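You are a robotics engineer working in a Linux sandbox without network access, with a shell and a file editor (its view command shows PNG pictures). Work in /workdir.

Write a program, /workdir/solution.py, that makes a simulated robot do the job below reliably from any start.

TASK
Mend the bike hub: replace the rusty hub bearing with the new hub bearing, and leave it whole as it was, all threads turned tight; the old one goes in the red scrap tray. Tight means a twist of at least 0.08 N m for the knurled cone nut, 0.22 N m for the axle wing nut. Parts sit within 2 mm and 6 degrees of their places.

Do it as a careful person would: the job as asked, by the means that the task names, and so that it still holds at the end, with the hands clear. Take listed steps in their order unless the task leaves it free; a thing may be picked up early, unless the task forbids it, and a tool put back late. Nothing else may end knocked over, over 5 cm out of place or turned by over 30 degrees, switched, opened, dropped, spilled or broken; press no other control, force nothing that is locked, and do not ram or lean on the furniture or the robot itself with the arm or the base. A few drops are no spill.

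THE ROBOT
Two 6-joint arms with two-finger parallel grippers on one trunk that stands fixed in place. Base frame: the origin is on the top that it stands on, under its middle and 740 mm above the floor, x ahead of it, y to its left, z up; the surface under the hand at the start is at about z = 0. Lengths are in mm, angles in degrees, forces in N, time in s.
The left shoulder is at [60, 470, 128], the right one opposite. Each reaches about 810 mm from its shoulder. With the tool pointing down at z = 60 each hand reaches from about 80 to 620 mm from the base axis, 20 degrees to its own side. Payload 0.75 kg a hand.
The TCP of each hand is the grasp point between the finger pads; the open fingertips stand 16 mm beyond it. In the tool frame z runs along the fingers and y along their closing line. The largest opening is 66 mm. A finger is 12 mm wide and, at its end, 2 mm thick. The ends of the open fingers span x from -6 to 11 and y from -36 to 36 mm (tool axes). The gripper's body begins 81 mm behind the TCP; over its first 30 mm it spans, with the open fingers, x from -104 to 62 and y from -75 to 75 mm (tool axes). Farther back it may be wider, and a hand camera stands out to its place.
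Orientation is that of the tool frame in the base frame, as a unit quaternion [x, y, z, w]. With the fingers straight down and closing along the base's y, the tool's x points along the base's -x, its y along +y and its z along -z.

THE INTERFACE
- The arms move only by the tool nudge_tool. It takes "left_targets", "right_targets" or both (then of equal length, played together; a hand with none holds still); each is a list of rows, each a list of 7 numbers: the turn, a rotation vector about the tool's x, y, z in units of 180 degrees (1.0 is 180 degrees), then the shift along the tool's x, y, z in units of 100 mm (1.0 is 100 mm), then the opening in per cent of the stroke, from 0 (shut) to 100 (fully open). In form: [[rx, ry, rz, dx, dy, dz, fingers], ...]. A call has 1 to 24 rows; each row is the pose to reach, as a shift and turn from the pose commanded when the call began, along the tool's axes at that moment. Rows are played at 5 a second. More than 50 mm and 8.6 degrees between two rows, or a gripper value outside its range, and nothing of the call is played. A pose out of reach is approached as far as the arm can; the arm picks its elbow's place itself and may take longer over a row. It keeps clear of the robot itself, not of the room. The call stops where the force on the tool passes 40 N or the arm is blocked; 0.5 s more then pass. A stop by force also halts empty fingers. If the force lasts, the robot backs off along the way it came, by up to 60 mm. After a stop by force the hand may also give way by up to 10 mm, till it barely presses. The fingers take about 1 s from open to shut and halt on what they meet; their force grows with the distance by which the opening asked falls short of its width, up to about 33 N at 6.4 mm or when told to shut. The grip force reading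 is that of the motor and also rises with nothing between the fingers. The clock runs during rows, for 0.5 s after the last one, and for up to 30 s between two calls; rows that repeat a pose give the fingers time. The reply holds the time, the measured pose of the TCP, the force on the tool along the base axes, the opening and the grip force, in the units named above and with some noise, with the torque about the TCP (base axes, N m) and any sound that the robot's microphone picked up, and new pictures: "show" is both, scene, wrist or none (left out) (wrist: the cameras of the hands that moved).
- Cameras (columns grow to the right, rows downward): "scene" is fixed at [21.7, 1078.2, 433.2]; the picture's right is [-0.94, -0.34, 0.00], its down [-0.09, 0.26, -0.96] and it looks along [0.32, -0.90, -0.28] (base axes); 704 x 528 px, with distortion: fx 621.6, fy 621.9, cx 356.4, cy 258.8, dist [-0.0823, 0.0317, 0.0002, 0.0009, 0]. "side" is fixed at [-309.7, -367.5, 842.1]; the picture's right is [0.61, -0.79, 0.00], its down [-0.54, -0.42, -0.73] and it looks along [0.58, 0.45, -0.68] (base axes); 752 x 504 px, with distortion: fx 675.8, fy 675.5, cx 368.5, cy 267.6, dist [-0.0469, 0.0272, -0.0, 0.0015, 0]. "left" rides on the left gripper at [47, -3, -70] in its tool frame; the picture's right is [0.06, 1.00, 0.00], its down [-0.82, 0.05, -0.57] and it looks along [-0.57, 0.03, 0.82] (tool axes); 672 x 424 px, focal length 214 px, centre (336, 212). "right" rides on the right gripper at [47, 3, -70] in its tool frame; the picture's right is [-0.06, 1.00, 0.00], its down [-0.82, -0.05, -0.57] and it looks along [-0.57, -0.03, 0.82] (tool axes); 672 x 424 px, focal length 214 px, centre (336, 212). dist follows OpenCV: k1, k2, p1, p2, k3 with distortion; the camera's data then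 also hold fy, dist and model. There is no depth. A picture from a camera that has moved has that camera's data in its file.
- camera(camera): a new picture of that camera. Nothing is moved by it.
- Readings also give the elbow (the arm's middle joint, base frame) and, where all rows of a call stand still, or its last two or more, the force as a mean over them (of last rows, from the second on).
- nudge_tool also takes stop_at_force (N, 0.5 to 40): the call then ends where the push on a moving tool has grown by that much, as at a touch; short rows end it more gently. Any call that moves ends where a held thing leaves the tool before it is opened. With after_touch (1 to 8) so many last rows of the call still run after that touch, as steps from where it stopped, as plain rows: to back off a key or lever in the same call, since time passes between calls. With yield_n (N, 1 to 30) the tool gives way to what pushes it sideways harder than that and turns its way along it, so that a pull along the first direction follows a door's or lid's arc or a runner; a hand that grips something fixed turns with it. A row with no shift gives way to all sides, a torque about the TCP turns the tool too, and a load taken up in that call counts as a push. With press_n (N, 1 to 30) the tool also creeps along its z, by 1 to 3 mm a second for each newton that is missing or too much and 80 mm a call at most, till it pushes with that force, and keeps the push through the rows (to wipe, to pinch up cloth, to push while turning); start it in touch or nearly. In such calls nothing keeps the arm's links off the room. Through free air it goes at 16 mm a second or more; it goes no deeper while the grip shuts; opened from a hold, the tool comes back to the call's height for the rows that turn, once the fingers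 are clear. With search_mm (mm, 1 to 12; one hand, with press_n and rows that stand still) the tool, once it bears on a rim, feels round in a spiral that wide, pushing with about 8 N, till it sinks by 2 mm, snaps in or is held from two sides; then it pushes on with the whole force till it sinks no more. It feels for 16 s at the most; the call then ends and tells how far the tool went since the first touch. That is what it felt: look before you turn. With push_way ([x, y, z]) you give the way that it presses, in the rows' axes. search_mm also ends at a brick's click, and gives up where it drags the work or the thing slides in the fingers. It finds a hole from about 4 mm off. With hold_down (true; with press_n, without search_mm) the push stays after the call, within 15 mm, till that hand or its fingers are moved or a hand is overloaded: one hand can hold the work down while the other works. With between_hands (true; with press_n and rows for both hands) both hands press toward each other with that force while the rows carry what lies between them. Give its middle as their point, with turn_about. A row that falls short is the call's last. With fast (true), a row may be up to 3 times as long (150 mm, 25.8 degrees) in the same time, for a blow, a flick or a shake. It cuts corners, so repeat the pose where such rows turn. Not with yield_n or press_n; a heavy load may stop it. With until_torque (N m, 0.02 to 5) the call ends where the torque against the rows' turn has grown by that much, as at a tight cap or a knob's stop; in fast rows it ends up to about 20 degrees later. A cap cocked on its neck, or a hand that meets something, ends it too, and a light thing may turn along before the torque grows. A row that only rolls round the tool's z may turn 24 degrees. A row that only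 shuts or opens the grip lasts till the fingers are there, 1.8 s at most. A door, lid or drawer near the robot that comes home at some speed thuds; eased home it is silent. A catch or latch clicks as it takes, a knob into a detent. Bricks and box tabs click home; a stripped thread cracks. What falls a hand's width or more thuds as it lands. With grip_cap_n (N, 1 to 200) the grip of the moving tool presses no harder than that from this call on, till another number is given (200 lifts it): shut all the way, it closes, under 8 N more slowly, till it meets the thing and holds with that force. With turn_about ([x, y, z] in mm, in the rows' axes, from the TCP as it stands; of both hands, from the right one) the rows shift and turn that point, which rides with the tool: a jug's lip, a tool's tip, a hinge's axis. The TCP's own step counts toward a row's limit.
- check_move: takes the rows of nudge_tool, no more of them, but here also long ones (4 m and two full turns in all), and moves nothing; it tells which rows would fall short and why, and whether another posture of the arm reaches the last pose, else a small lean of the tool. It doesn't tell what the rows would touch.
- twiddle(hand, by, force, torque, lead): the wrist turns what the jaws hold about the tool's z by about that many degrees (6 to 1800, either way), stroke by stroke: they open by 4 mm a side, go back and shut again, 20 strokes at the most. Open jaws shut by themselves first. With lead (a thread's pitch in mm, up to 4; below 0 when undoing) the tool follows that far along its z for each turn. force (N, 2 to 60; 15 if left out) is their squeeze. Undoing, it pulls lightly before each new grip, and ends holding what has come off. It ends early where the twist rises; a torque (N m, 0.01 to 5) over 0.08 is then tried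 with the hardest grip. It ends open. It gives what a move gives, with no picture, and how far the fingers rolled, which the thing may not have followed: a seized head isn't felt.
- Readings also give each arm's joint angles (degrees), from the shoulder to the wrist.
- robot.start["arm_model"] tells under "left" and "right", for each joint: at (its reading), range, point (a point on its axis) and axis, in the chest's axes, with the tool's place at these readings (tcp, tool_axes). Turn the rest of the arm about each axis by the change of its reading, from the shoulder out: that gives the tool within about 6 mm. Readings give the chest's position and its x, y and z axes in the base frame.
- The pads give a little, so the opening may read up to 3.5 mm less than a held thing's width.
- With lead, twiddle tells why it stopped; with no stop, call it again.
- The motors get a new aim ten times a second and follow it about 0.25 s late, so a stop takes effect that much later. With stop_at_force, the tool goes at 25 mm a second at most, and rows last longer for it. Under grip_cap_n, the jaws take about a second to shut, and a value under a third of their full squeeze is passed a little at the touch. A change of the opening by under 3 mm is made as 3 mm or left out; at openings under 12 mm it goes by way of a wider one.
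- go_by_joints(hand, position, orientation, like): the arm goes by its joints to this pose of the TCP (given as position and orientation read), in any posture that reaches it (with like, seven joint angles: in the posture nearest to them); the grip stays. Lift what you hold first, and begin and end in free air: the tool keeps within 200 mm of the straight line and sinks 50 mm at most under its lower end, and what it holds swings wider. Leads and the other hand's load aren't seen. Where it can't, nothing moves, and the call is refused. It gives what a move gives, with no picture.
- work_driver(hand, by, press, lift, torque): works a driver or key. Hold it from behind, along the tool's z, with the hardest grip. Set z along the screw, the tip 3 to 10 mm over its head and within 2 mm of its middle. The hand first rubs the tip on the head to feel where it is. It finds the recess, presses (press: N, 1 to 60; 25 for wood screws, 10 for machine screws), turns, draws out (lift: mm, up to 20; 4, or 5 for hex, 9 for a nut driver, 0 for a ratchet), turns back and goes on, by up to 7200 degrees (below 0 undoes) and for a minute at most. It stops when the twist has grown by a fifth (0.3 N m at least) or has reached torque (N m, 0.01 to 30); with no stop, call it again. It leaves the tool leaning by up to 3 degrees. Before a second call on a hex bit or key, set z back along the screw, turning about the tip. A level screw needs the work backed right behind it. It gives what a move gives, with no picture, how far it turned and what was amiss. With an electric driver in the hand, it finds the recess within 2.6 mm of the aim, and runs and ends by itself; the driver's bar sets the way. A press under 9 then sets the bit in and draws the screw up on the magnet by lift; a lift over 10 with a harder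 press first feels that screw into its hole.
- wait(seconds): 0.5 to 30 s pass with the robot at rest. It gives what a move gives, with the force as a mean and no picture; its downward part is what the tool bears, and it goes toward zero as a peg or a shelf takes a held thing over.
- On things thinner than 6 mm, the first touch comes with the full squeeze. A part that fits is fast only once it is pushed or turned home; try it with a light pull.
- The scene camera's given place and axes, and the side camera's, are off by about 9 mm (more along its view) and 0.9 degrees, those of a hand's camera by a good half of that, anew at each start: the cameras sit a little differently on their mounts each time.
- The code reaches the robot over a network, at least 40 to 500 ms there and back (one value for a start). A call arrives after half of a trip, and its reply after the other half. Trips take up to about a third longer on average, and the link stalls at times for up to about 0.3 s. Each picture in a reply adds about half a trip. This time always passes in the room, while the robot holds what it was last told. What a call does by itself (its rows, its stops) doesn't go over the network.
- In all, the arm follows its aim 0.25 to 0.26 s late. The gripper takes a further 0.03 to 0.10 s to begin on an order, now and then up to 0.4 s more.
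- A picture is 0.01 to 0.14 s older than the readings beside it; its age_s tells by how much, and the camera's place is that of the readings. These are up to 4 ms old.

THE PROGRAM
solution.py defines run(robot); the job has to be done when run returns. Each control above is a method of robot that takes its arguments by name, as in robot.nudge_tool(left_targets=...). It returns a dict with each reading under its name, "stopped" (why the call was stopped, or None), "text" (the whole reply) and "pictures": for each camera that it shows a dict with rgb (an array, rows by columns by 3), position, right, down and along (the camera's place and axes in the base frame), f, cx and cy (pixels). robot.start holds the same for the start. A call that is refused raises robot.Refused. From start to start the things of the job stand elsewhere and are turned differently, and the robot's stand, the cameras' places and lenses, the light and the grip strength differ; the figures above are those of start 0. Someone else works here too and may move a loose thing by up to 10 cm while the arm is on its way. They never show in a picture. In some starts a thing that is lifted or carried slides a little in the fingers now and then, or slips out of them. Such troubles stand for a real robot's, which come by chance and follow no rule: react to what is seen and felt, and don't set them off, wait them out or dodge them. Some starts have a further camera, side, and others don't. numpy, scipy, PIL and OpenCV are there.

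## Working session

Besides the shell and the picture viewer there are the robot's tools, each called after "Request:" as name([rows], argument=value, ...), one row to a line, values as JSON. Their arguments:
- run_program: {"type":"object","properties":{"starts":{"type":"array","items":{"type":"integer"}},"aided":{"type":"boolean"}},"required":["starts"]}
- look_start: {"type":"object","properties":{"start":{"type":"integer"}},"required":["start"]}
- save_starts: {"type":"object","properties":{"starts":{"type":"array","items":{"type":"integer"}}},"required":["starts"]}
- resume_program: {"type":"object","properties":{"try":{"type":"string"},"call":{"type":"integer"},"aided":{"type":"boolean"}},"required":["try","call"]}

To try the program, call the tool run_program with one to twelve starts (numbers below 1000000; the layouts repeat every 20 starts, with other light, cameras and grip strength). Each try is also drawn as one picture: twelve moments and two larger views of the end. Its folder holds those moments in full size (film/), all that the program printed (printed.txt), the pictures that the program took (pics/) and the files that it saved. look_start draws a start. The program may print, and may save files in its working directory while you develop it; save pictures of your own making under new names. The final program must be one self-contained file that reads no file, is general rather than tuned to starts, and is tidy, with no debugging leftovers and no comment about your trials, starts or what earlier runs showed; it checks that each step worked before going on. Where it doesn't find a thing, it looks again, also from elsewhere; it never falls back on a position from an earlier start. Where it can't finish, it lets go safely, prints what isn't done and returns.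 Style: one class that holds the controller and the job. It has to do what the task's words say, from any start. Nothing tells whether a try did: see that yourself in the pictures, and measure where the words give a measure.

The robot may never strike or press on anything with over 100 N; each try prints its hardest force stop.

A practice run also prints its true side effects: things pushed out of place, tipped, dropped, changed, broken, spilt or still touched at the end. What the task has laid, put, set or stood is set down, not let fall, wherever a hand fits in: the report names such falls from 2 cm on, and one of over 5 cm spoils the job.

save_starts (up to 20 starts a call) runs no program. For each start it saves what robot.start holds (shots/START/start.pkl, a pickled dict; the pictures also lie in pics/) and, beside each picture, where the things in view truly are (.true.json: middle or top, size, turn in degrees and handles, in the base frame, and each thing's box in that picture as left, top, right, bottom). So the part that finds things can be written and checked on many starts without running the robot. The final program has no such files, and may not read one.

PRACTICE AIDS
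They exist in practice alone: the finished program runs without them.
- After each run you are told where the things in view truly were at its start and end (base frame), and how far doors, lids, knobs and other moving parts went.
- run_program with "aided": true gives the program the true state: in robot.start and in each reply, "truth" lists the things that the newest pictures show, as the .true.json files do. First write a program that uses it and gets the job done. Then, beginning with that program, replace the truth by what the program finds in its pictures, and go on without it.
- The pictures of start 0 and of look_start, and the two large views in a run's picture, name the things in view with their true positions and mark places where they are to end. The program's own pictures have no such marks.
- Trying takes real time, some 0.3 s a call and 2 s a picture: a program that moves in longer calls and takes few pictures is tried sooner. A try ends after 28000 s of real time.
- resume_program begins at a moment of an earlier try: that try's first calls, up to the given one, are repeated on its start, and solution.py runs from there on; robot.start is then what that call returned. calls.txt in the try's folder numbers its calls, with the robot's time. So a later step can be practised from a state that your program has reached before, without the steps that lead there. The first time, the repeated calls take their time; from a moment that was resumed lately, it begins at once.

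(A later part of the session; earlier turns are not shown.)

Request:
run_program(starts=[14,3,6,11,2,19])

```text
start 14: the program ran to its end; ended at 636 s after 302 calls; force stops 0; side effects: none; picture: runs/032_start14/film.png
truly, at the start (base frame, mm): new hub bearing middle [213.0, 173.0, 5.0], turned 135.0 degrees; flanged hub shell middle [260.0, 100.0, 93.0], turned -90.0 degrees; three-lug sprocket middle [260.0, 100.0, 123.0], turned -90.0 degrees; axle spacer middle [260.0, 100.0, 150.0], turned -90.0 degrees; knurled cone nut middle [260.0, 100.0, 137.0], turned -90.0 degrees; axle wing nut middle [260.0, 100.0, 166.0], turned -90.0 degrees; scrap top [268.0, -42.0, 4.0], turned -39.0 degrees; bike hub leaflet middle [428.0, 453.0, 133.0], turned -90.0 degrees; red scrap tray middle [268.0, -42.0, 13.0], turned -39.0 degrees
truly, at the end (base frame, mm): 
FAILED 302 the sprocket could not be approached

start 3: the program ran to its end; ended at 949 s after 573 calls; force stops 12, the hardest at 62 N; side effects: none; picture: runs/032_start3/film.png
truly, at the start (base frame, mm): new hub bearing middle [65.0, 60.0, 5.0], turned 47.0 degrees; flanged hub shell middle [160.0, 100.0, 93.0], turned -90.0 degrees; three-lug sprocket middle [160.0, 100.0, 123.0], turned -90.0 degrees; axle spacer middle [160.0, 100.0, 150.0], turned -90.0 degrees; knurled cone nut middle [160.0, 100.0, 137.0], turned -90.0 degrees; axle wing nut middle [160.0, 100.0, 166.0], turned -90.0 degrees; scrap top [155.0, -190.0, 4.0], turned -90.0 degrees; bike hub leaflet middle [320.0, 463.0, 133.0], turned -98.0 degrees; chain oil bottle middle [580.0, -440.0, 80.0], turned -106.0 degrees; axle grease tin middle [600.0, -320.0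, 40.0], turned -107.0 degrees; red scrap tray middle [155.0, -190.0, 13.0], turned -90.0 degrees
truly, at the end (base frame, mm): new hub bearing middle [160.0, 100.0, 60.0], turned 3.0 degrees; flanged hub shell middle [160.0, 100.0, 93.0], turned -87.0 degrees; three-lug sprocket middle [160.0, 99.0, 123.0], turned -84.0 degrees; axle spacer middle [160.0, 100.0, 150.0], turned -90.0 degrees; knurled cone nut middle [160.0, 100.0, 137.0], turned -38.0 degrees; axle wing nut middle [160.0, 100.0, 166.0], turned 43.0 degrees; rusty hub bearing middle [155.0, -178.0, 9.0], turned 120.0 degrees; scrap top [155.0, -190.0, 4.0], turned -90.0 degrees; chain oil bottle middle [580.0, -440.0, 80.0], turned -106.0 degrees; red scrap tray middle [155.0, -190.0, 13.0], turned -90.0 degrees; axle grease tin middle [600.0, -320.0, 40.0], turned -107.0 degrees; bike hub leaflet middle [320.0, 463.0, 133.0], turned -98.0 degrees
done

start 6: the program ran to its end; ended at 427 s after 246 calls; force stops 0; side effects: bh rusty is still touched; picture: runs/032_start6/film.png
truly, at the start (base frame, mm): new hub bearing middle [333.0, -95.0, 5.0], turned 159.0 degrees; flanged hub shell middle [210.0, 50.0, 93.0], turned -90.0 degrees; three-lug sprocket middle [210.0, 50.0, 123.0], turned -90.0 degrees; axle spacer middle [210.0, 50.0, 150.0], turned -90.0 degrees; knurled cone nut middle [210.0, 50.0, 137.0], turned -90.0 degrees; axle wing nut middle [210.0, 50.0, 166.0], turned -90.0 degrees; scrap top [143.0, -97.0, 4.0], turned -84.0 degrees; bike hub leaflet middle [442.0, 224.0, 133.0], turned -100.0 degrees; red scrap tray middle [143.0, -97.0, 13.0], turned -84.0 degrees
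truly, at the end (base frame, mm): new hub bearing middle [333.0, -95.0, 5.0], turned 159.0 degrees; flanged hub shell middle [164.0, 274.0, 36.0], turned -61.0 degrees; three-lug sprocket middle [20.0, 180.0, 6.0], turned -121.0 degrees; axle spacer middle [83.0, 100.0, 6.0], turned 60.0 degrees; knurled cone nut middle [132.0, 179.0, 8.0], turned 149.0 degrees; axle wing nut middle [229.0, 192.0, 10.0], turned -60.0 degrees; rusty hub bearing middle [210.0, 50.0, 61.0], turned -89.0 degrees; scrap top [143.0, -97.0, 4.0], turned -84.0 degrees; red scrap tray middle [143.0, -97.0, 13.0], turned -84.0 degrees; bike hub leaflet middle [442.0, 224.0, 133.0], turned -100.0 degrees; chain oil bottle middle [630.0, -490.0, 80.0], turned -106.0 degrees
FAILED 246 a pose is out of reach

start 11: the program ran to its end; ended at 509 s after 247 calls; force stops 0; side effects: none; picture: runs/032_start11/film.png
truly, at the start (base frame, mm): new hub bearing middle [185.0, 236.0, 5.0], turned -177.0 degrees; flanged hub shell middle [160.0, 150.0, 93.0], turned -90.0 degrees; three-lug sprocket middle [160.0, 150.0, 123.0], turned -90.0 degrees; axle spacer middle [160.0, 150.0, 150.0], turned -90.0 degrees; knurled cone nut middle [160.0, 150.0, 137.0], turned -90.0 degrees; axle wing nut middle [160.0, 150.0, 166.0], turned -90.0 degrees; scrap top [187.0, -24.0, 4.0], turned 84.0 degrees; bike hub leaflet middle [339.0, 347.0, 133.0], turned -94.0 degrees; chain oil bottle middle [580.0, -390.0, 80.0], turned -106.0 degrees
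truly, at the end (base frame, mm): new hub bearing middle [160.0, 149.0, 139.0], turned 168.0 degrees; flanged hub shell middle [197.0, 305.0, 36.0], turned -117.0 degrees; three-lug sprocket middle [-50.0, 230.0, 6.0], turned -120.0 degrees; axle spacer middle [49.0, 214.0, 6.0], turned 180.0 degrees; knurled cone nut middle [321.0, 54.0, 8.0], turned 175.0 degrees; axle wing nut middle [15.0, 134.0, 10.0], turned 121.0 degrees; rusty hub bearing middle [187.0, -26.0, 9.0], turned -58.0 degrees; scrap top [187.0, -24.0, 4.0], turned 84.0 degrees; bike hub leaflet middle [339.0, 347.0, 133.0], turned -94.0 degrees; chain oil bottle middle [580.0, -390.0, 80.0], turned -106.0 degrees; red scrap tray middle [187.0, -24.0, 13.0], turned 84.0 degrees
FAILED 240 100.15151515151514 is not a number from 0 to 100

start 2: the program ran to its end; ended at 390 s after 207 calls; force stops 0; side effects: bh shell is still touched; picture: runs/032_start2/film.png
truly, at the start (base frame, mm): new hub bearing middle [96.0, -90.0, 5.0], turned 58.0 degrees; flanged hub shell middle [110.0, 50.0, 93.0], turned -90.0 degrees; three-lug sprocket middle [110.0, 50.0, 123.0], turned -90.0 degrees; axle spacer middle [110.0, 50.0, 150.0], turned -90.0 degrees; knurled cone nut middle [110.0, 50.0, 137.0], turned -90.0 degrees; axle wing nut middle [110.0, 50.0, 166.0], turned -90.0 degrees; scrap top [105.0, -240.0, 4.0], turned -90.0 degrees; bike hub leaflet middle [366.0, 323.0, 133.0], turned -107.0 degrees; chain oil bottle middle [530.0, -490.0, 80.0], turned -106.0 degrees; axle grease tin middle [550.0, -370.0, 40.0], turned -107.0 degrees
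truly, at the end (base frame, mm): new hub bearing middle [96.0, -90.0, 5.0], turned 58.0 degrees; flanged hub shell middle [176.0, -33.0, 186.0], turned -70.0 degrees; three-lug sprocket middle [-71.0, 113.0, 6.0], turned 90.0 degrees; axle spacer middle [256.0, 34.0, 6.0], turned -60.0 degrees; knurled cone nut middle [143.0, 178.0, 8.0], turned 117.0 degrees; axle wing nut middle [44.0, 171.0, 10.0], turned -106.0 degrees; rusty hub bearing middle [110.0, 50.0, 60.0], turned -90.0 degrees; scrap top [105.0, -240.0, 4.0], turned -90.0 degrees; red scrap tray middle [105.0, -240.0, 13.0], turned -90.0 degrees; chain oil bottle middle [530.0, -490.0, 80.0], turned -106.0 degrees; axle grease tin middle [550.0, -370.0, 40.0], turned -107.0 degrees; bike hub leaflet middle [366.0, 323.0, 133.0], turned -107.0 degrees
FAILED 207 a pose is out of reach

start 19: the program ran to its end; ended at 358 s after 193 calls; force stops 0; side effects: none; picture: runs/032_start19/film.png
truly, at the start (base frame, mm): new hub bearing middle [335.0, 85.0, 5.0], turned 15.0 degrees; flanged hub shell middle [260.0, 100.0, 93.0], turned -90.0 degrees; three-lug sprocket middle [260.0, 100.0, 123.0], turned -90.0 degrees; axle spacer middle [260.0, 100.0, 150.0], turned -90.0 degrees; knurled cone nut middle [260.0, 100.0, 137.0], turned -90.0 degrees; axle wing nut middle [260.0, 100.0, 166.0], turned -90.0 degrees; scrap top [277.0, -106.0, 4.0], turned -4.0 degrees; red scrap tray middle [277.0, -106.0, 13.0], turned -4.0 degrees; bike hub leaflet middle [471.0, 358.0, 133.0], turned -81.0 degrees
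truly, at the end (base frame, mm): new hub bearing middle [335.0, 85.0, 5.0], turned 15.0 degrees; flanged hub shell middle [260.0, 100.0, 93.0], turned -90.0 degrees; three-lug sprocket middle [260.0, 100.0, 123.0], turned -90.0 degrees; axle spacer middle [117.0, 118.0, 6.0], turned -120.0 degrees; knurled cone nut middle [261.0, 95.0, 165.0], turned -16.0 degrees; axle wing nut middle [277.0, 242.0, 10.0], turned -46.0 degrees; scrap top [277.0, -106.0, 4.0], turned -4.0 degrees; red scrap tray middle [277.0, -106.0, 13.0], turned -4.0 degrees
FAILED 193 a pose is out of reach
```

```bash
cd /workdir; ls; ls runs | tail -20; wc -l dev/job.py; cat solution.py; cat dev/rig.py
```

```text
dev
pics
resume.txt
rs.sh
runs
shots
show.py
solution.py
start0
tmp
tools.py
027_start17
027_start18
027_start19
027_start2
027_start3
027_start5
027_start6
027_start9
028_start0
028_start14
028_start6
029_start0
030_start0
031_start0
032_start11
032_start14
032_start19
032_start2
032_start3
032_start6
1451 dev/job.py
import sys; sys.path.insert(0,'/workdir/dev')
from rig import *
def run(robot):
    c=Dev(robot)
    try:
        c.mend(); print('done')
    except Exception as e: traceback.print_exc(file=c.robot.notes); print('FAILED',c.robot.n,e)
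    finally: c.dump()
import os, pickle, time, cv2, numpy as np, traceback, sys
np.set_printoptions(precision=2, suppress=True, linewidth=220)
import job
from job import *
class Spy:
    def __init__(s, robot, n=0): s._r=robot; s.n=n; s.start=robot.start; s.Refused=robot.Refused; s.log=[]; s.f=open('trace.txt','w'); s.notes=open('notes.txt','w') if hasattr(robot,'nudge_tool') else sys.stdout; s.t0=time.time()
    def __getattr__(s,k):
        fn=getattr(s._r,k)
        def call(**kw):
            r=fn(**kw); s.n+=1
            s.log.append((s.n,k,kw,{a:b for a,b in r.items() if a!='pictures'}))
            if 'left_position' in r:
                extra=[l for l in r['text'].split('\n') if not l.startswith(('t:','left_','right_','chest','left joints','right joints','stops so'))]
                s.f.write(f"{s.n} {k} t={r['t']} w={time.time()-s.t0:.0f} {({a:(len(b) if 'targets' in a else b) for a,b in kw.items()})} p={r['left_position']} F={r['left_wrist_force']} M={r['left_moment']} gap={r['left_finger_gap']},{r['left_gripper_force']} q={r['left_joint angles']} {extra}\n"); s.f.flush()
            else: s.f.write(f"{s.n} {k} {r}\n")
            return r
        return call
def overlay(rgb,drawn,scale=3,box=(196,0,476,300)):
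    x0,y0,x1,y1=box
    im=cv2.resize(np.ascontiguousarray(rgb[y0:y1,x0:x1,::-1]),None,fx=scale,fy=scale,interpolation=cv2.INTER_CUBIC)
    for px,m in drawn:
        for p,g in zip(px,m): cv2.circle(im,tuple(np.clip(np.round(((p-[x0,y0]+.5)*scale-.5)*4),-1e5,1e5).astype(int).tolist()),4,(0,255,255) if g else (255,0,255),-1,cv2.LINE_AA,2)
    return im
def fmt(a):
    if isinstance(a,(float,np.floating)): return '%.2f'%a
    if isinstance(a,tuple) and a and isinstance(a[0],float): return str(np.array(a))
    return str(a)
class Dev(HubMender):
    quiet=False
    def __init__(s,robot):
        s.views=[]
        if robot.start['t']>0:
            d=pickle.load(open(open('/workdir/resume.txt').read().strip(),'rb')); n=d.pop('_n'); d.setdefault('aimed',d.pop('aim',None)); s.__dict__.update(d); s.robot=Spy(robot,n); s.resumed=True; print('resumed at',n,robot.start['t'],s.reply['t'])
        else:
            s.resumed=False; HubMender.__init__(s,Spy(robot))
    def note(s,*a):
        if not s.quiet: print(f"[{getattr(s.robot,'n','')}]",*[fmt(x) for x in a],flush=True,file=s.robot.notes if isinstance(s.robot,Spy) else sys.stdout)
    def last_view(s):
        v=HubMender.last_view(s); v.drawn=[]
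        s.views.append(dict(n=getattr(s.robot,'n',0),snap=s.snapshot(),drawn=v.drawn,picture={k:s.reply['pictures']['left'][k] for k in ('rgb','f','cx','cy')})); return v
    def snapshot(s):
        d={k:v for k,v in s.__dict__.items() if k not in ('robot','views','resumed')}; d['reply']={k:v for k,v in s.reply.items() if k not in('pictures',)}; d['_n']=getattr(s.robot,'n',0)
        if d.get('heights') is not None: d['heights']=d['heights'].astype(np.int16)
        return pickle.dumps(d)
    def mark(s,name):
        open(f'mark_{s.robot.n}.pkl','wb').write(s.snapshot()); s.note('MARK',name,s.robot.n,'t',s.reply['t'],'wall %.0f'%(time.time()-s.robot.t0),'cpu %.0f'%time.process_time())
    def remove(s,name): s.mark('remove '+name); return HubMender.remove(s,name)
    def install(s,name): s.mark('install '+name); return HubMender.install(s,name)
    def dump(s):
        for v in s.views: v['picture']=dict(v['picture'],rgb=cv2.imencode('.png',v['picture']['rgb'])[1])
        pickle.dump(s.views,open('views.pkl','wb')); pickle.dump(s.robot.log,open('log.pkl','wb'))
def views_of(run):
    import glob
    V=pickle.load(open(sorted(glob.glob(f'/workdir/runs/{run}*'))[-1]+'/views.pkl','rb'))
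    for v in V: v['picture']['rgb']=cv2.imdecode(v['picture']['rgb'],1)
    return V
def restore(v,c=None):
    """controller and view as at the time of a picture; with c given, only its readings are replaced"""
    d=pickle.loads(v['snap'])
    if c is None:
        c=Dev.__new__(Dev); c.__dict__.update(d); c.views=[]; c.robot=SimpleNamespace(n=v['n'])
    else: c.reply=d['reply']; c.joints=d['joints']; c.robot.n=v['n']
    c.reply['pictures']={'left':v['picture']}
    return c
```

```bash
cd /workdir; sed -n 1,520p dev/job.py
```

```text
"""Replaces the bearing of a bike hub that stands upright on its axle.

The left arm does all the work. Its hand camera fits edge models of the parts to find them and, with a
Kalman filter, to calibrate the arm at the hub. Lengths are in mm, angles in degrees.
"""
from types import SimpleNamespace

import cv2
import numpy as np
from scipy import ndimage
from scipy.spatial.transform import Rotation

# ---------------------------------------------------------------- rigid motions

UP = np.array([0.0, 0.0, 1.0])
FINGERS_DOWN = np.diag([-1.0, 1.0, -1.0])


def rot(vector):
    return cv2.Rodrigues(np.asarray(vector, float))[0]


def rotvec(matrix):
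    return Rotation.from_matrix(matrix[:3, :3]).as_rotvec()


def pose(place=(0, 0, 0), turn=None):
    frame = np.eye(4)
    frame[:3, 3] = place
    if turn is not None:
        frame[:3, :3] = turn
    return frame


def inverse(frame):
    return pose(-frame[:3, :3].T @ frame[:3, 3], frame[:3, :3].T)


def apply(frame, points):
    return np.asarray(points, float) @ frame[:3, :3].T + frame[:3, 3]


def nudge(step):
    """A small motion: a shift and a rotation vector."""
    return pose(step[:3], rot(np.radians(step[3:6])))


def step_of(frame):
    return np.r_[frame[:3, 3], np.degrees(rotvec(frame))]


def miss_of(frame, target):
    return np.r_[target[:3, 3] - frame[:3, 3], np.degrees(rotvec(target[:3, :3] @ frame[:3, :3].T))]


def spin(degrees):
    return rot(UP * np.radians(degrees))


def upright(x=0.0, y=0.0, z=0.0, turn=0.0):
    return pose((x, y, z), spin(turn))


def raised(frame, by):
    return pose(frame[:3, 3] + UP * by, frame[:3, :3])


def hand_turn(heading, tilt=0.0):
    """Fingers down, then swung by `tilt` toward `heading`; the camera looks along `heading`."""
    return spin(heading) @ rot([0, -np.radians(tilt), 0]) @ FINGERS_DOWN


def turn_of(frame):
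    """The turn of a part, or the heading of the hand."""
    return np.degrees(np.arctan2(-frame[0, 1], frame[1, 1]))


def tilt_of(frame):
    return np.degrees(np.arccos(min(abs(frame[2, 2]), 1)))


def wrap(angle, period=360.0):
    return (angle + period / 2) % period - period / 2


def unit(vectors):
    return vectors / (np.linalg.norm(vectors, axis=-1, keepdims=True) + 1e-12)


def lattice(*ranges):
    return np.stack(np.meshgrid(*ranges, indexing="ij"), -1).reshape(-1, len(ranges))


def around(reach, step):
    return np.arange(-int(reach / step), int(reach / step) + 1) * float(step)


def flat_grid(reach, step):
    return lattice(around(reach, step), around(reach, step), [0])


# ---------------------------------------------------------------- shapes

def polar(radius, degrees, height):
    angle = np.radians(degrees)
    return np.stack(np.broadcast_arrays(radius * np.cos(angle), radius * np.sin(angle), height), -1)


def ring(radius, count=48, centre=(0, 0)):
    return polar(radius, np.arange(count) * 360 / count, 0)[:, :2] + centre


def oblong(half_x, half_y, centre=(0, 0)):
    return np.array([[1, 1], [-1, 1], [-1, -1], [1, -1]]) * [half_x, half_y] + np.array(centre, float)


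def toothed(count, root, tip, root_share, tip_share):
    share = np.tile([-root_share, -tip_share, tip_share, root_share], count)
    return polar(np.tile([root, tip, tip, root], count), (np.repeat(np.arange(count), 4) + share) * 360 / count, 0)[:, :2]


def along_outline(outline, pieces, phase):
    side = np.roll(outline, -1, 0) - outline
    share = (np.arange(pieces) + phase) / pieces
    points = outline[:, None] + side[:, None] * share[:, None]
    return points.reshape(-1, outline.shape[1]), np.repeat(side, pieces, 0)


def solid(outline, low, high, edges="", pieces=1, taper=1.0, bore=0.0):
    """An upright prism or cone. `edges` names those that show: t top, f far top, b near bottom,
    s sides, h bore."""
    centre = outline.mean(0)
    dense = along_outline(outline, max(1, 256 // len(outline)), 0)[0] - centre
    angle = np.arctan2(dense[:, 1], dense[:, 0])
    order = np.argsort(angle)
    return dict(outline=outline, low=low, high=high, edges=edges, pieces=pieces, taper=taper, bore=bore,
                centre=centre, angle=angle[order], reach=np.hypot(*dense[order].T))


def wire(corners, pieces, closed=True):
    """Edges without a body, through points in space."""
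    points, sides = along_outline(np.array(corners, float), pieces, 0.5)
    count = len(points) if closed else -pieces
    return dict(points=points[:count], sides=sides[:count])


def moved(shape, turn, height):
    """The shape turned about its axis and raised."""
    frame = upright(0, 0, height, turn)
    return [dict(points=apply(frame, body["points"]), sides=body["sides"] @ frame[:3, :3].T) if "points" in body else
            solid(body["outline"] @ frame[:2, :2].T, body["low"] + height, body["high"] + height,
                  body["edges"], body["pieces"], body["taper"], body["bore"]) for body in shape]


def body_edges(body, eye):
    """Points on the edges of a body, their directions and whether they face the eye."""
    if "points" in body:
        return [(body["points"], body["sides"], np.ones(len(body["points"]), bool))]
    found = []
    centre, low, high = body["centre"], body["low"], body["high"]
    radius = body["reach"].max()
    slope = radius * (body["taper"] - 1) / (high - low)
    for kind in body["edges"]:
        if kind == "s":
            away, count = eye[:2] - centre, body["pieces"] * 4
            half = np.arccos(np.clip((radius + slope * (eye[2] - low)) / (np.hypot(*away) + 1e-9), -1, 1))
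            height = low + (high - low) * (np.arange(count) + 0.5) / count
            for angle in np.degrees(np.arctan2(away[1], away[0]) + np.array([half, -half])):
                points = polar(radius + slope * (height - low), angle, height) + [*centre, 0]
                found.append((points, np.tile(polar(slope, angle, 1), (count, 1)), np.full(count, half > 0.2)))
            continue
        height = low if kind == "b" else high
        outline = centre + (body["outline"] - centre) * (1 if kind == "b" else body["taper"])
        if kind == "h":
            outline = ring(body["bore"], 32)
        points, sides = along_outline(outline, body["pieces"] if len(outline) not in (32, 48) else 1, 0.5)
        facing = ((eye[:2] - points) * unit(sides[:, ::-1] * [1, -1])).sum(1) > slope * (eye[2] - height)
        shown = {"b": facing, "f": ~facing}.get(kind, np.ones(len(points), bool))
        found.append((np.c_[points, np.full(len(points), height)], np.c_[sides, np.zeros(len(points))], shown))
    return found


def hidden(shape, points, eye, grow=-0.35):
    """Which points the shape hides from the eye; all in the shape's frame."""
    blocked = np.zeros(len(points), bool)
    for body in (body for body in shape if "low" in body):
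        low, high = body["low"], body["high"]
        height = np.linspace(low + 0.05, high - 0.05, int((high - low) / 2) + 2)
        share = (height - points[:, 2:]) / (eye[2] - points[:, 2:] + 1e-9)
        cut = points[:, None, :2] + share[..., None] * (eye[:2] - points[:, None, :2]) - body["centre"]
        radius = np.hypot(cut[..., 0], cut[..., 1])
        reach = np.interp(np.arctan2(cut[..., 1], cut[..., 0]), body["angle"], body["reach"])
        reach = reach * (1 + (body["taper"] - 1) * (height - low) / (high - low))
        walled = (radius > body["bore"] - grow) | (body["bore"] == 0)
        blocked |= ((share > 0) & (share < 1) & (radius < reach + grow) & walled).any(1)
    return blocked


def shape_edges(shape, eye):
    found = [edge for body in shape for edge in body_edges(body, eye)]
    points, sides, shown = (np.concatenate(column) for column in zip(*found))
    points, sides = points[shown], unit(sides[shown])
    shown = ~hidden(shape, points, eye)
    return points[shown], sides[shown]


def finger_edges(gap):
    """The straight outlines of both fingertips in the tool frame."""
    lines = [((8.0, 1.34, 16), (13.5, 13.95, -12), 20), ((7.5, 0, 16), (-1.9, -0.1, 16), 10),
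             ((-1.9, -0.1, 16), (-14.9, 3.5, -20), 20)]
    points, sides = [], []
    for side in (-1, 1):
        for start, end, count in lines:
            way = np.subtract(end, start)
            points.append((start + way * np.linspace(0.12, 0.88, count)[:, None] + [0, gap / 2, 0]) * [1, side, 1])
            sides.append(np.tile(way * [1, side, 1], (count, 1)))
    return np.vstack(points), unit(np.vstack(sides))


def hand_points(gap):
    """Points over the hand in the tool frame: rail, bracket, camera, wrist and fingers."""
    boxes = [(-42, 28, 76, -62, -102), (-106, -40, 25, -92, -140), (30, 64, 16, -64, -98), (-35, 35, 35, -110, -240)]
    points = [lattice(np.linspace(back, front, 5), np.linspace(-side, side, side // 9 + 2), np.linspace(near, far, 3))
              for back, front, side, near, far in boxes]
    for z, back, front, thick in ((16, -3, 9, 3), (2, -8, 11, 9), (-12, -13, 14, 15), (-30, -21, 18, 24), (-48, -29, 22, 34)):
        points.append(lattice((back, front), np.outer((-1, 1), (gap / 2, gap / 2 + thick)).ravel(), (z,)))
    return np.vstack(points)


# ---------------------------------------------------------------- the hub

AXLE_TIP = 165.0
STAND = [solid(oblong(35, 54.8), 0, 8, "fb", 20), solid(oblong(19.8, 27.3), 8, 33.3),
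         *(solid(ring(6.3, 6, centre), 8, 12.8, "t", 2) for centre in oblong(23, 43)),
         solid(ring(8.8), 33.3, 55), solid(ring(4.7), 55, 128, "s", 4), solid(ring(5), 128, 138),
         solid(ring(3.7), 138, 163.5, "s", 3), solid(ring(3.7), 163.5, AXLE_TIP, "f", taper=0.8)]
PLATE_PAINT = [wire(np.c_[oblong(*half), [8] * 4], 8) for half in ((32, 52), (13, 38), (28, 32))]
CONE_PAINT = [wire(polar(radius, np.arange(0, 360, 15), height), 1) for radius, height in ((17.5, 131.3), (13, 144))]
SHELL = [solid(ring(19), 0, 5), solid(ring(28.2), 5, 8.1, "t"), solid(ring(14), 8.1, 49.6),
         solid(ring(28.2), 49.6, 52.65, "t"), solid(ring(19), 52.65, 60), solid(ring(14.15), 60, 72, "th", bore=5.4)]
RIBS = [wire(polar(np.array([14.2, 16, 16]), middle + end, np.array([71.5, 71.5, 61])), 4, closed=False)
        for middle in (90, 210, 330) for end in (-37, 37)]
SPROCKET = [solid(toothed(16, 29.06, 34.45, 0.34, 0.05), 0, 3.5, "fb", 2, bore=17.13),
            solid(ring(21.8), 3.5, 12, "th", bore=17.13)]
LUGS = [wire(polar(np.array([17.2, 14.6, 14.6, 17.2]), middle + np.array([-11, -13, 13, 11]), 12), 4, closed=False)
        for middle in (30, 150, 270)]
WING_BODY = solid(ring(8.63), 0, 10.3, "th", taper=0.915, bore=4.15)
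WINGS = [body for side in (-1, 1) for body in (
    wire(np.array([(7.4, 2.2, 10.3), (17.85, 2.2, 19), (17.85, -2.2, 19), (7.4, -2.2, 10.3)]) * [side, 1, 1], 5),
    solid(oblong(2.5, 2.2, (side * 10.5, 0)), 3, 10.8), solid(oblong(5, 2.2, (side * 18, 0)), 8, 15))]


def part(label, seat, size, tip, width, opening, paint, shape, plain=None, turn_steps=(), grips=(0, 15), shoulders=(165,),
         rest=None, pitch=0.0, entry=0.0, stroke=0.0, twist=0.0):
    """A part of the hub.

    seat: its height on the axle; size: radius and height; tip: height of the fingertips over its bottom;
    width, opening: finger gap on it and round it; paint: colour, radius and height of a ring on its top;
    shape, plain: its model with and without what depends on its turn; turn_steps: spans and steps in which
    its turn is sought; grips: first and step of the headings that suit it; shoulders: heights at which it may
    catch on its way down. Nuts have a pitch, the height at which the thread takes, the hand's stroke and
    the twist to tighten with.
    """
    return SimpleNamespace(label=label, seat=seat, radius=size[0], height=size[1], tip=tip, width=width,
                           opening=opening, paint=paint, shape=shape, plain=plain or shape, turn_steps=turn_steps,
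                           grips=grips, shoulders=shoulders, rest=rest or seat, pitch=pitch, entry=entry, stroke=stroke, twist=twist)


PARTS = dict(
    old=part("rusty bearing", 55, (14.3, 9), -8.0, 28.2, 46, ("rust", 12, 9),
             [solid(ring(14.3), 0, 9, "bsfh", bore=5.2)]),
    new=part("new bearing", 55, (14.3, 9), 1.5, 28.2, 44, ("blue", 10.1, 9),
             [solid(ring(14.3), 0, 8.9, bore=5), solid(ring(11.95), 8.9, 9, "th", bore=8.23)], rest=136),
    shell=part("hub shell", 57, (28.2, 72), 61.5, 33.2, 50, ("grey", 10, 72), SHELL + RIBS, SHELL,
               turn_steps=((120, 3),), grips=(30, 60)),
    sprocket=part("sprocket", 117, (34.5, 12), 4.8, 41.8, 58, ("grey", 19.5, 12),
                  SPROCKET + LUGS, [solid(ring(34.5), 0, 3.5, bore=17.13), solid(ring(21.8), 3.5, 12, bore=17.13)],
                  turn_steps=((22.5, 2.5), (360, 22.5)), shoulders=(129,)),
    cone=part("cone nut", 129, (19.7, 15), 4.8, 28.8, 44, ("gold", 10, 15),
              [solid(ring(19.72), 0, 2.2, "fb"), solid(ring(14.85), 2.2, 15, "th", bore=5.14)],
              shoulders=(165, 138), pitch=1.0, entry=135, stroke=320, twist=0.24),
    spacer=part("spacer", 144, (10.8, 12), 2.5, 20.4, 38, ("grey", 7.8, 12),
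                [solid(ring(10.75), 0, 12, "bsf", bore=4.5)]),
    wing=part("wing nut", 156, (23, 19), 2.5, 15.2, 60, ("grey", 6, 10.3), [WING_BODY] + WINGS, [WING_BODY],
              turn_steps=((180, 5),), grips=(0, 180), pitch=1.25, entry=163.6, stroke=180, twist=0.42))
OVER_BEARING = ["shell", "sprocket", "cone", "spacer", "wing"]
TRAY = SimpleNamespace(half=np.array([70, 55]), rim=25, floor=4)

# ---------------------------------------------------------------- pictures


def project(view, points):
    """Pixels of points given in the camera's frame."""
    return points[..., :2] / np.maximum(points[..., 2:], 1e-3) * view.f + view.centre


def sample(view, mask, points):
    """A mask at points given in the camera's frame; what is out of sight counts as unset."""
    column, row = np.moveaxis(np.clip(project(view, points) + 0.5, 0, np.array(mask.shape[::-1]) - 1).astype(int), -1, 0)
    return (mask & view.clear)[row, column] & (points[..., 2] > 10)


def colour_masks(rgb):
    """Sorts the pixels by their colour, measured against that of the green table."""
    level = np.log(cv2.GaussianBlur(rgb.astype(np.float32), (0, 0), 0.8) + 6)
    over_red, over_blue = level[..., 1] - level[..., 0], level[..., 1] - level[..., 2]
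    green = (over_red > 0.08) & (over_blue > 0.2)
    if green.any():
        over_red, over_blue = over_red - np.median(over_red[green]), over_blue - np.median(over_blue[green])
    table = (over_red > -0.15) & (over_red < 0.2) & (over_blue > -0.17) & (over_blue < 0.3)
    glare = ~table & (rgb.max(2) > min(230, 1.6 * np.median(rgb[..., 1][green]) if green.any() else 255))
    return dict(table=table, glare=glare, grey=~table & (np.hypot(over_red + 0.26, over_blue + 0.22) < 0.2), blue=over_blue < -0.4,
                gold=(over_red < -0.3) & (over_blue > 0.2), red=(over_red < -0.75) & (over_blue < 0.1),
                rust=(over_red < -0.36) & (over_red > -0.85) & (np.abs(over_blue) < 0.3))


def stress_hue(colours):
    """Relative colours with hue stressed over brightness, so that shadows count little."""
    grey = colours.mean(-1, keepdims=True)
    return (colours - grey) * 2.0 + grey * 0.6


def make_view(picture, joints, gap):
    soft = cv2.GaussianBlur(picture["rgb"].astype(np.float32) + 12, (0, 0), 0.6)
    softer = cv2.GaussianBlur(stress_hue(np.log(soft)), (0, 0), 1.0)
    return SimpleNamespace(soft=soft, slopes=[cv2.Sobel(softer, -1, 1 - k, k) / 8 for k in (0, 1)],
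                           colours=colour_masks(picture["rgb"]), f=picture["f"], joints=joints, gap=gap,
                           centre=np.array([picture["cx"], picture["cy"]]) - 0.5)


def edge_profiles(view, pixels, normals, span, step=0.5):
    """The strength of colour change across each point, for offsets along its normal."""
    offsets = np.arange(-span - step, span + step * 1.5, step)
    colours = 0
    for aside in (-0.8, 0, 0.8):
        at = pixels[:, None] + normals[:, None] * offsets[:, None] + aside * normals[:, None, ::-1] * [-1, 1]
        colours += cv2.remap(view.soft, at.astype(np.float32), None, cv2.INTER_CUBIC, borderMode=cv2.BORDER_REPLICATE)
    colours = stress_hue(colours / colours.mean(1, keepdims=True))
    return offsets[1:-1], np.linalg.norm(colours[:, 2:] - colours[:, :-2], axis=2) / (2 * step)


def edge_pixels(view, frame, points, sides):
    pixels = project(view, apply(frame, points))
    return pixels, unit((project(view, apply(frame, points + sides * 0.1)) - pixels)[:, ::-1] * [1, -1])


def fit_edges(view, outline, frame, cover, guess=None, spans=(4, 3, 2)):
    """Moves a model onto the edges in a picture.

    The model is expected at `frame` in the camera's frame, with covariance `cover`; `outline(frame)` gives
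    its visible edge points and their directions. Returns the step from there, the information gained on
    it and the share of points that lie on an edge.
    """
    step = np.zeros(6) if guess is None else step_of(inverse(frame) @ guess)
    prior, gained = np.linalg.inv(cover), np.zeros((6, 6))
    for span in spans + (None,):
        points, sides = outline(frame @ nudge(step))
        if len(points) < 12:
            return step, gained, 0.0
        pixels, normals = edge_pixels(view, frame @ nudge(step), points, sides)
        offsets, strength = edge_profiles(view, pixels, normals, span or 2)
        if span is None:
            matched = (np.abs(offsets[strength.argmax(1)]) <= 1) & (strength.max(1) > 0.05)
            view.drawn.append((pixels, matched))  # DEV
            return step, gained, matched.mean()
        slopes = np.stack([((project(view, apply(frame @ nudge(step + d), points)) - pixels) * normals).sum(1) * 1e3
                           for d in np.eye(6) * 1e-3], 1)
        appeal = (strength ** 3 / (strength ** 2 + 0.15 ** 2) / (strength.max(1, keepdims=True) + 1e-6)) ** 2
        move = np.zeros(6)
        for width in np.geomspace(span * 0.6, max(span * 0.2, 0.6), 8):
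            weight = appeal * np.exp(-0.5 * ((offsets - (slopes @ move)[:, None]) / width) ** 2)
            total = weight.sum(1) + 1e-9
            trust = total / (total + 0.5) / (width * 1.5) ** 2
            gained = slopes.T @ (slopes * trust[:, None])
            move = np.linalg.solve(gained + prior, slopes.T @ (trust * (weight @ offsets) / total) - prior @ step)
        step = step + move


def best_placing(view, outline, frames, shifts, paint=None):
    """Of all frames and shifts, both in the camera's frame, the pair that puts a model best on the edges.

    `paint` gives a colour and a function from a frame to the points that should have it.
    """
    best, top = frames[0], 0.0
    for frame in frames:
        points, sides = outline(frame)
        if len(points) < 12:
            continue
        normals = edge_pixels(view, frame, points, sides)[1].astype(np.float32)
        at = project(view, apply(frame, points) + shifts[:, None]).astype(np.float32)
        across = sum(cv2.remap(view.slopes[k], at, None, cv2.INTER_LINEAR) * normals[:, k, None] for k in (0, 1))
        score = np.minimum(np.linalg.norm(across, axis=2), 0.15).mean(1)
        if paint:
            spots = apply(frame, paint[1](frame)[0]) + shifts[:, None]
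            score += 0.12 * sample(view, view.colours[paint[0]], spots).sum(1) / max(spots.shape[1], 1)
        if score.max() > top:
            best, top = pose(shifts[score.argmax()]) @ frame, score.max()
    return best


# ---------------------------------------------------------------- the robot

JOINTS = [0, 1, 3, 4, 5, 6]
SLACK = np.array([0.15, 0.65, 0.35, 0.18, 0.25, 0.15])
ROLL_END = 162.0
RIGHT_HAND_REST = np.array([300.0, -470.0, 325.0])
SURVEY_PLACES = np.array([(160, 160), (170, 320), (300, 40), (150, -20), (320, 200), (250, -150)])
CRUISE_HEIGHT = 197.0

# The filter's state: joint offsets, joint sag, camera mount, arm base, the hub's x, y and turn, and a rest
# that holds only near the present posture.
OFFSET, SAG, MOUNT, BASE, HUB, LOCAL = (slice(*ends) for ends in ((0, 6), (6, 12), (12, 18), (18, 24), (24, 27), (27, 33)))
SPREAD = np.r_[[1.5] * 6, 0.01, 0.3, 0.4, 1, 1, 0.01, 7, 7, 7, 0.6, 0.6, 0.6, 0.1, 0.1, 4, 0.3, 0.3, 0.01,
               20, 20, 4, 0.8, 0.8, 0.8, 0.15, 0.15, 0.15]

# The map of heights over the table: first cell, cell size and cell count along x, y and z.
MAP_START, MAP_STEP, MAP_SIZE = np.array([-140, -400, 0]), np.array([4, 4, 8]), (180, 240, 36)
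MAP_CELLS = (lattice(np.arange(MAP_SIZE[0]), np.arange(MAP_SIZE[1])) * MAP_STEP[:2] + MAP_START[:2]).reshape(*MAP_SIZE[:2], 2)
TRUNK = [((0, 0), 46, 85)] + [((-0.5 * (top - 100), 0), 28, top) for top in range(120, 300, 30)]


class HubMender:
    """Controls the left arm and does the job. A step that fails raises RuntimeError and is tried again."""

    def __init__(self, robot):
        self.robot, self.reply = robot, robot.start
        model, chest = robot.start["arm_model"]["left"], np.array(robot.start["chest position"])
        self.home = np.array(model["at"])[JOINTS]
        self.limits = np.array(model["range"])[JOINTS]
        self.pivots = np.array(model["point"])[JOINTS] + chest
        self.axes = unit(np.array(model["axis"])[JOINTS])
        self.home_tool = pose(model["tcp"] + chest, Rotation.from_matrix(np.transpose(model["tool_axes"])).as_matrix())
        picture = robot.start["pictures"]["left"]
        axes = Rotation.from_matrix(np.transpose([picture[key] for key in ("right", "down", "along")])).as_matrix()
        self.given_mount = inverse(self.read_pose("left")) @ pose(picture["position"], axes)
        self.state, self.cover = np.zeros(len(SPREAD)), np.diag(SPREAD ** 2)
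        self.joints = self.filtered_at = self.read_joints()
        self.slack, self.opening = SLACK.copy(), 66.0
        self.resync()
        self.stack = {name: PARTS[name].seat for name in ["old"] + OVER_BEARING}
        self.turns, self.loose, self.tight = {}, {}, set()
        self.held = self.grasp = self.first_grasp = self.tray = self.heights = None
        self.idle_twist, self.failures = 0.05, 0

    # ------------------------------------------------------------ arm model

    def chain(self, joints):
        """The tool's pose as the robot reads it, with each joint's pivot and axis."""
        turn, shift, pivots, axes = np.eye(3), np.zeros(3), [], []
        for pivot, axis, angle in zip(self.pivots, self.axes, np.radians(joints - self.home)):
            pivots.append(turn @ pivot + shift)
            axes.append(turn @ axis)
            local = rot(axes[-1] * angle)
            turn, shift = local @ turn, local @ (shift - pivots[-1]) + pivots[-1]
        return pose(shift, turn) @ self.home_tool, np.array(pivots), np.array(axes)

    def jacobian(self, joints):
        tool, pivots, axes = self.chain(joints)
        return np.vstack([np.radians(np.cross(axes, tool[:3, 3] - pivots).T), axes.T])

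    def weight_torques(self, joints):
        tool, pivots, axes = self.chain(joints)
        centres = np.array([(pivots[1] + pivots[2]) / 2, (pivots[2] + pivots[4]) / 2, apply(tool, (-8, 0, -120))])
        weights = np.array([0.8, 0.7, 0.9]) * 9.81e-3 * (np.arange(6)[:, None] <= [1, 2, 5])
        return ((np.cross(centres - pivots[:, None], -UP) * axes[:, None]).sum(2) * weights).sum(1)

    def tool_at(self, joints, state=None):
        """Where the tool truly is at these joint readings."""
        state = self.state if state is None else state
        tool = nudge(state[BASE]) @ self.chain(joints + state[OFFSET] + state[SAG] * self.weight_torques(joints))[0]
        return pose(tool[:3, 3] + state[LOCAL][:3], rot(np.radians(state[LOCAL][3:])) @ tool[:3, :3])

    def mount(self, state=None):
        return self.given_mount @ nudge((self.state if state is None else state)[MOUNT])

    def in_camera(self, view, frame=None, state=None):
        """A frame of the room as the camera of a view sees it."""
        room = inverse(self.tool_at(view.joints, state) @ self.mount(state))
        return room if frame is None else room @ frame

    def solve(self, target, joints):
        joints = np.array(joints, float)
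        for _ in range(30):
            miss = miss_of(self.tool_at(joints), target)
            if np.abs(miss).max() < 0.02:
                inside = (joints > self.limits[:, 0] + 3).all() and (joints < self.limits[:, 1] - 3).all()
                return joints if inside and joints[2] > 10 and abs(joints[3]) < 85 and joints[4] > 12 else None
            change = np.linalg.lstsq(self.jacobian(joints), miss, rcond=None)[0]
            joints += change * min(1, 20 / (np.abs(change).max() + 1e-9))
        return None

    def outward(self, place):
        """The heading from the shoulder to a place; there the wrist is in the middle of its roll."""
        return np.degrees(np.arctan2(*(place[:2] - self.pivots[0][:2])[::-1]))

    def reach(self, target):
        outward = self.outward(target[:3, 3])
        roll = wrap(turn_of(target) - outward)
        for seed in (roll, roll - 360 * np.sign(roll)):
            joints = self.solve(target, [-outward, 10, 70, 0, 70, seed])
            if joints is not None:
                return joints
        return None

    # ------------------------------------------------------------ readings

    def read_pose(self, hand):
        return pose(self.reply[f"{hand}_position"], Rotation.from_quat(self.reply[f"{hand}_orientation"]).as_matrix())

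    def read_joints(self):
        """The joint readings, made finer by the reading of the tool's place."""
        joints = np.array(self.reply["left_joint angles"])[JOINTS]
        slopes = self.jacobian(joints)[:3]
        miss = self.reply["left_position"] - self.chain(joints)[0][:3, 3]
        return joints + slopes.T @ np.linalg.solve(slopes @ slopes.T + 6 * np.eye(3), miss)

    @property
    def tool(self):
        return self.tool_at(self.joints)
```

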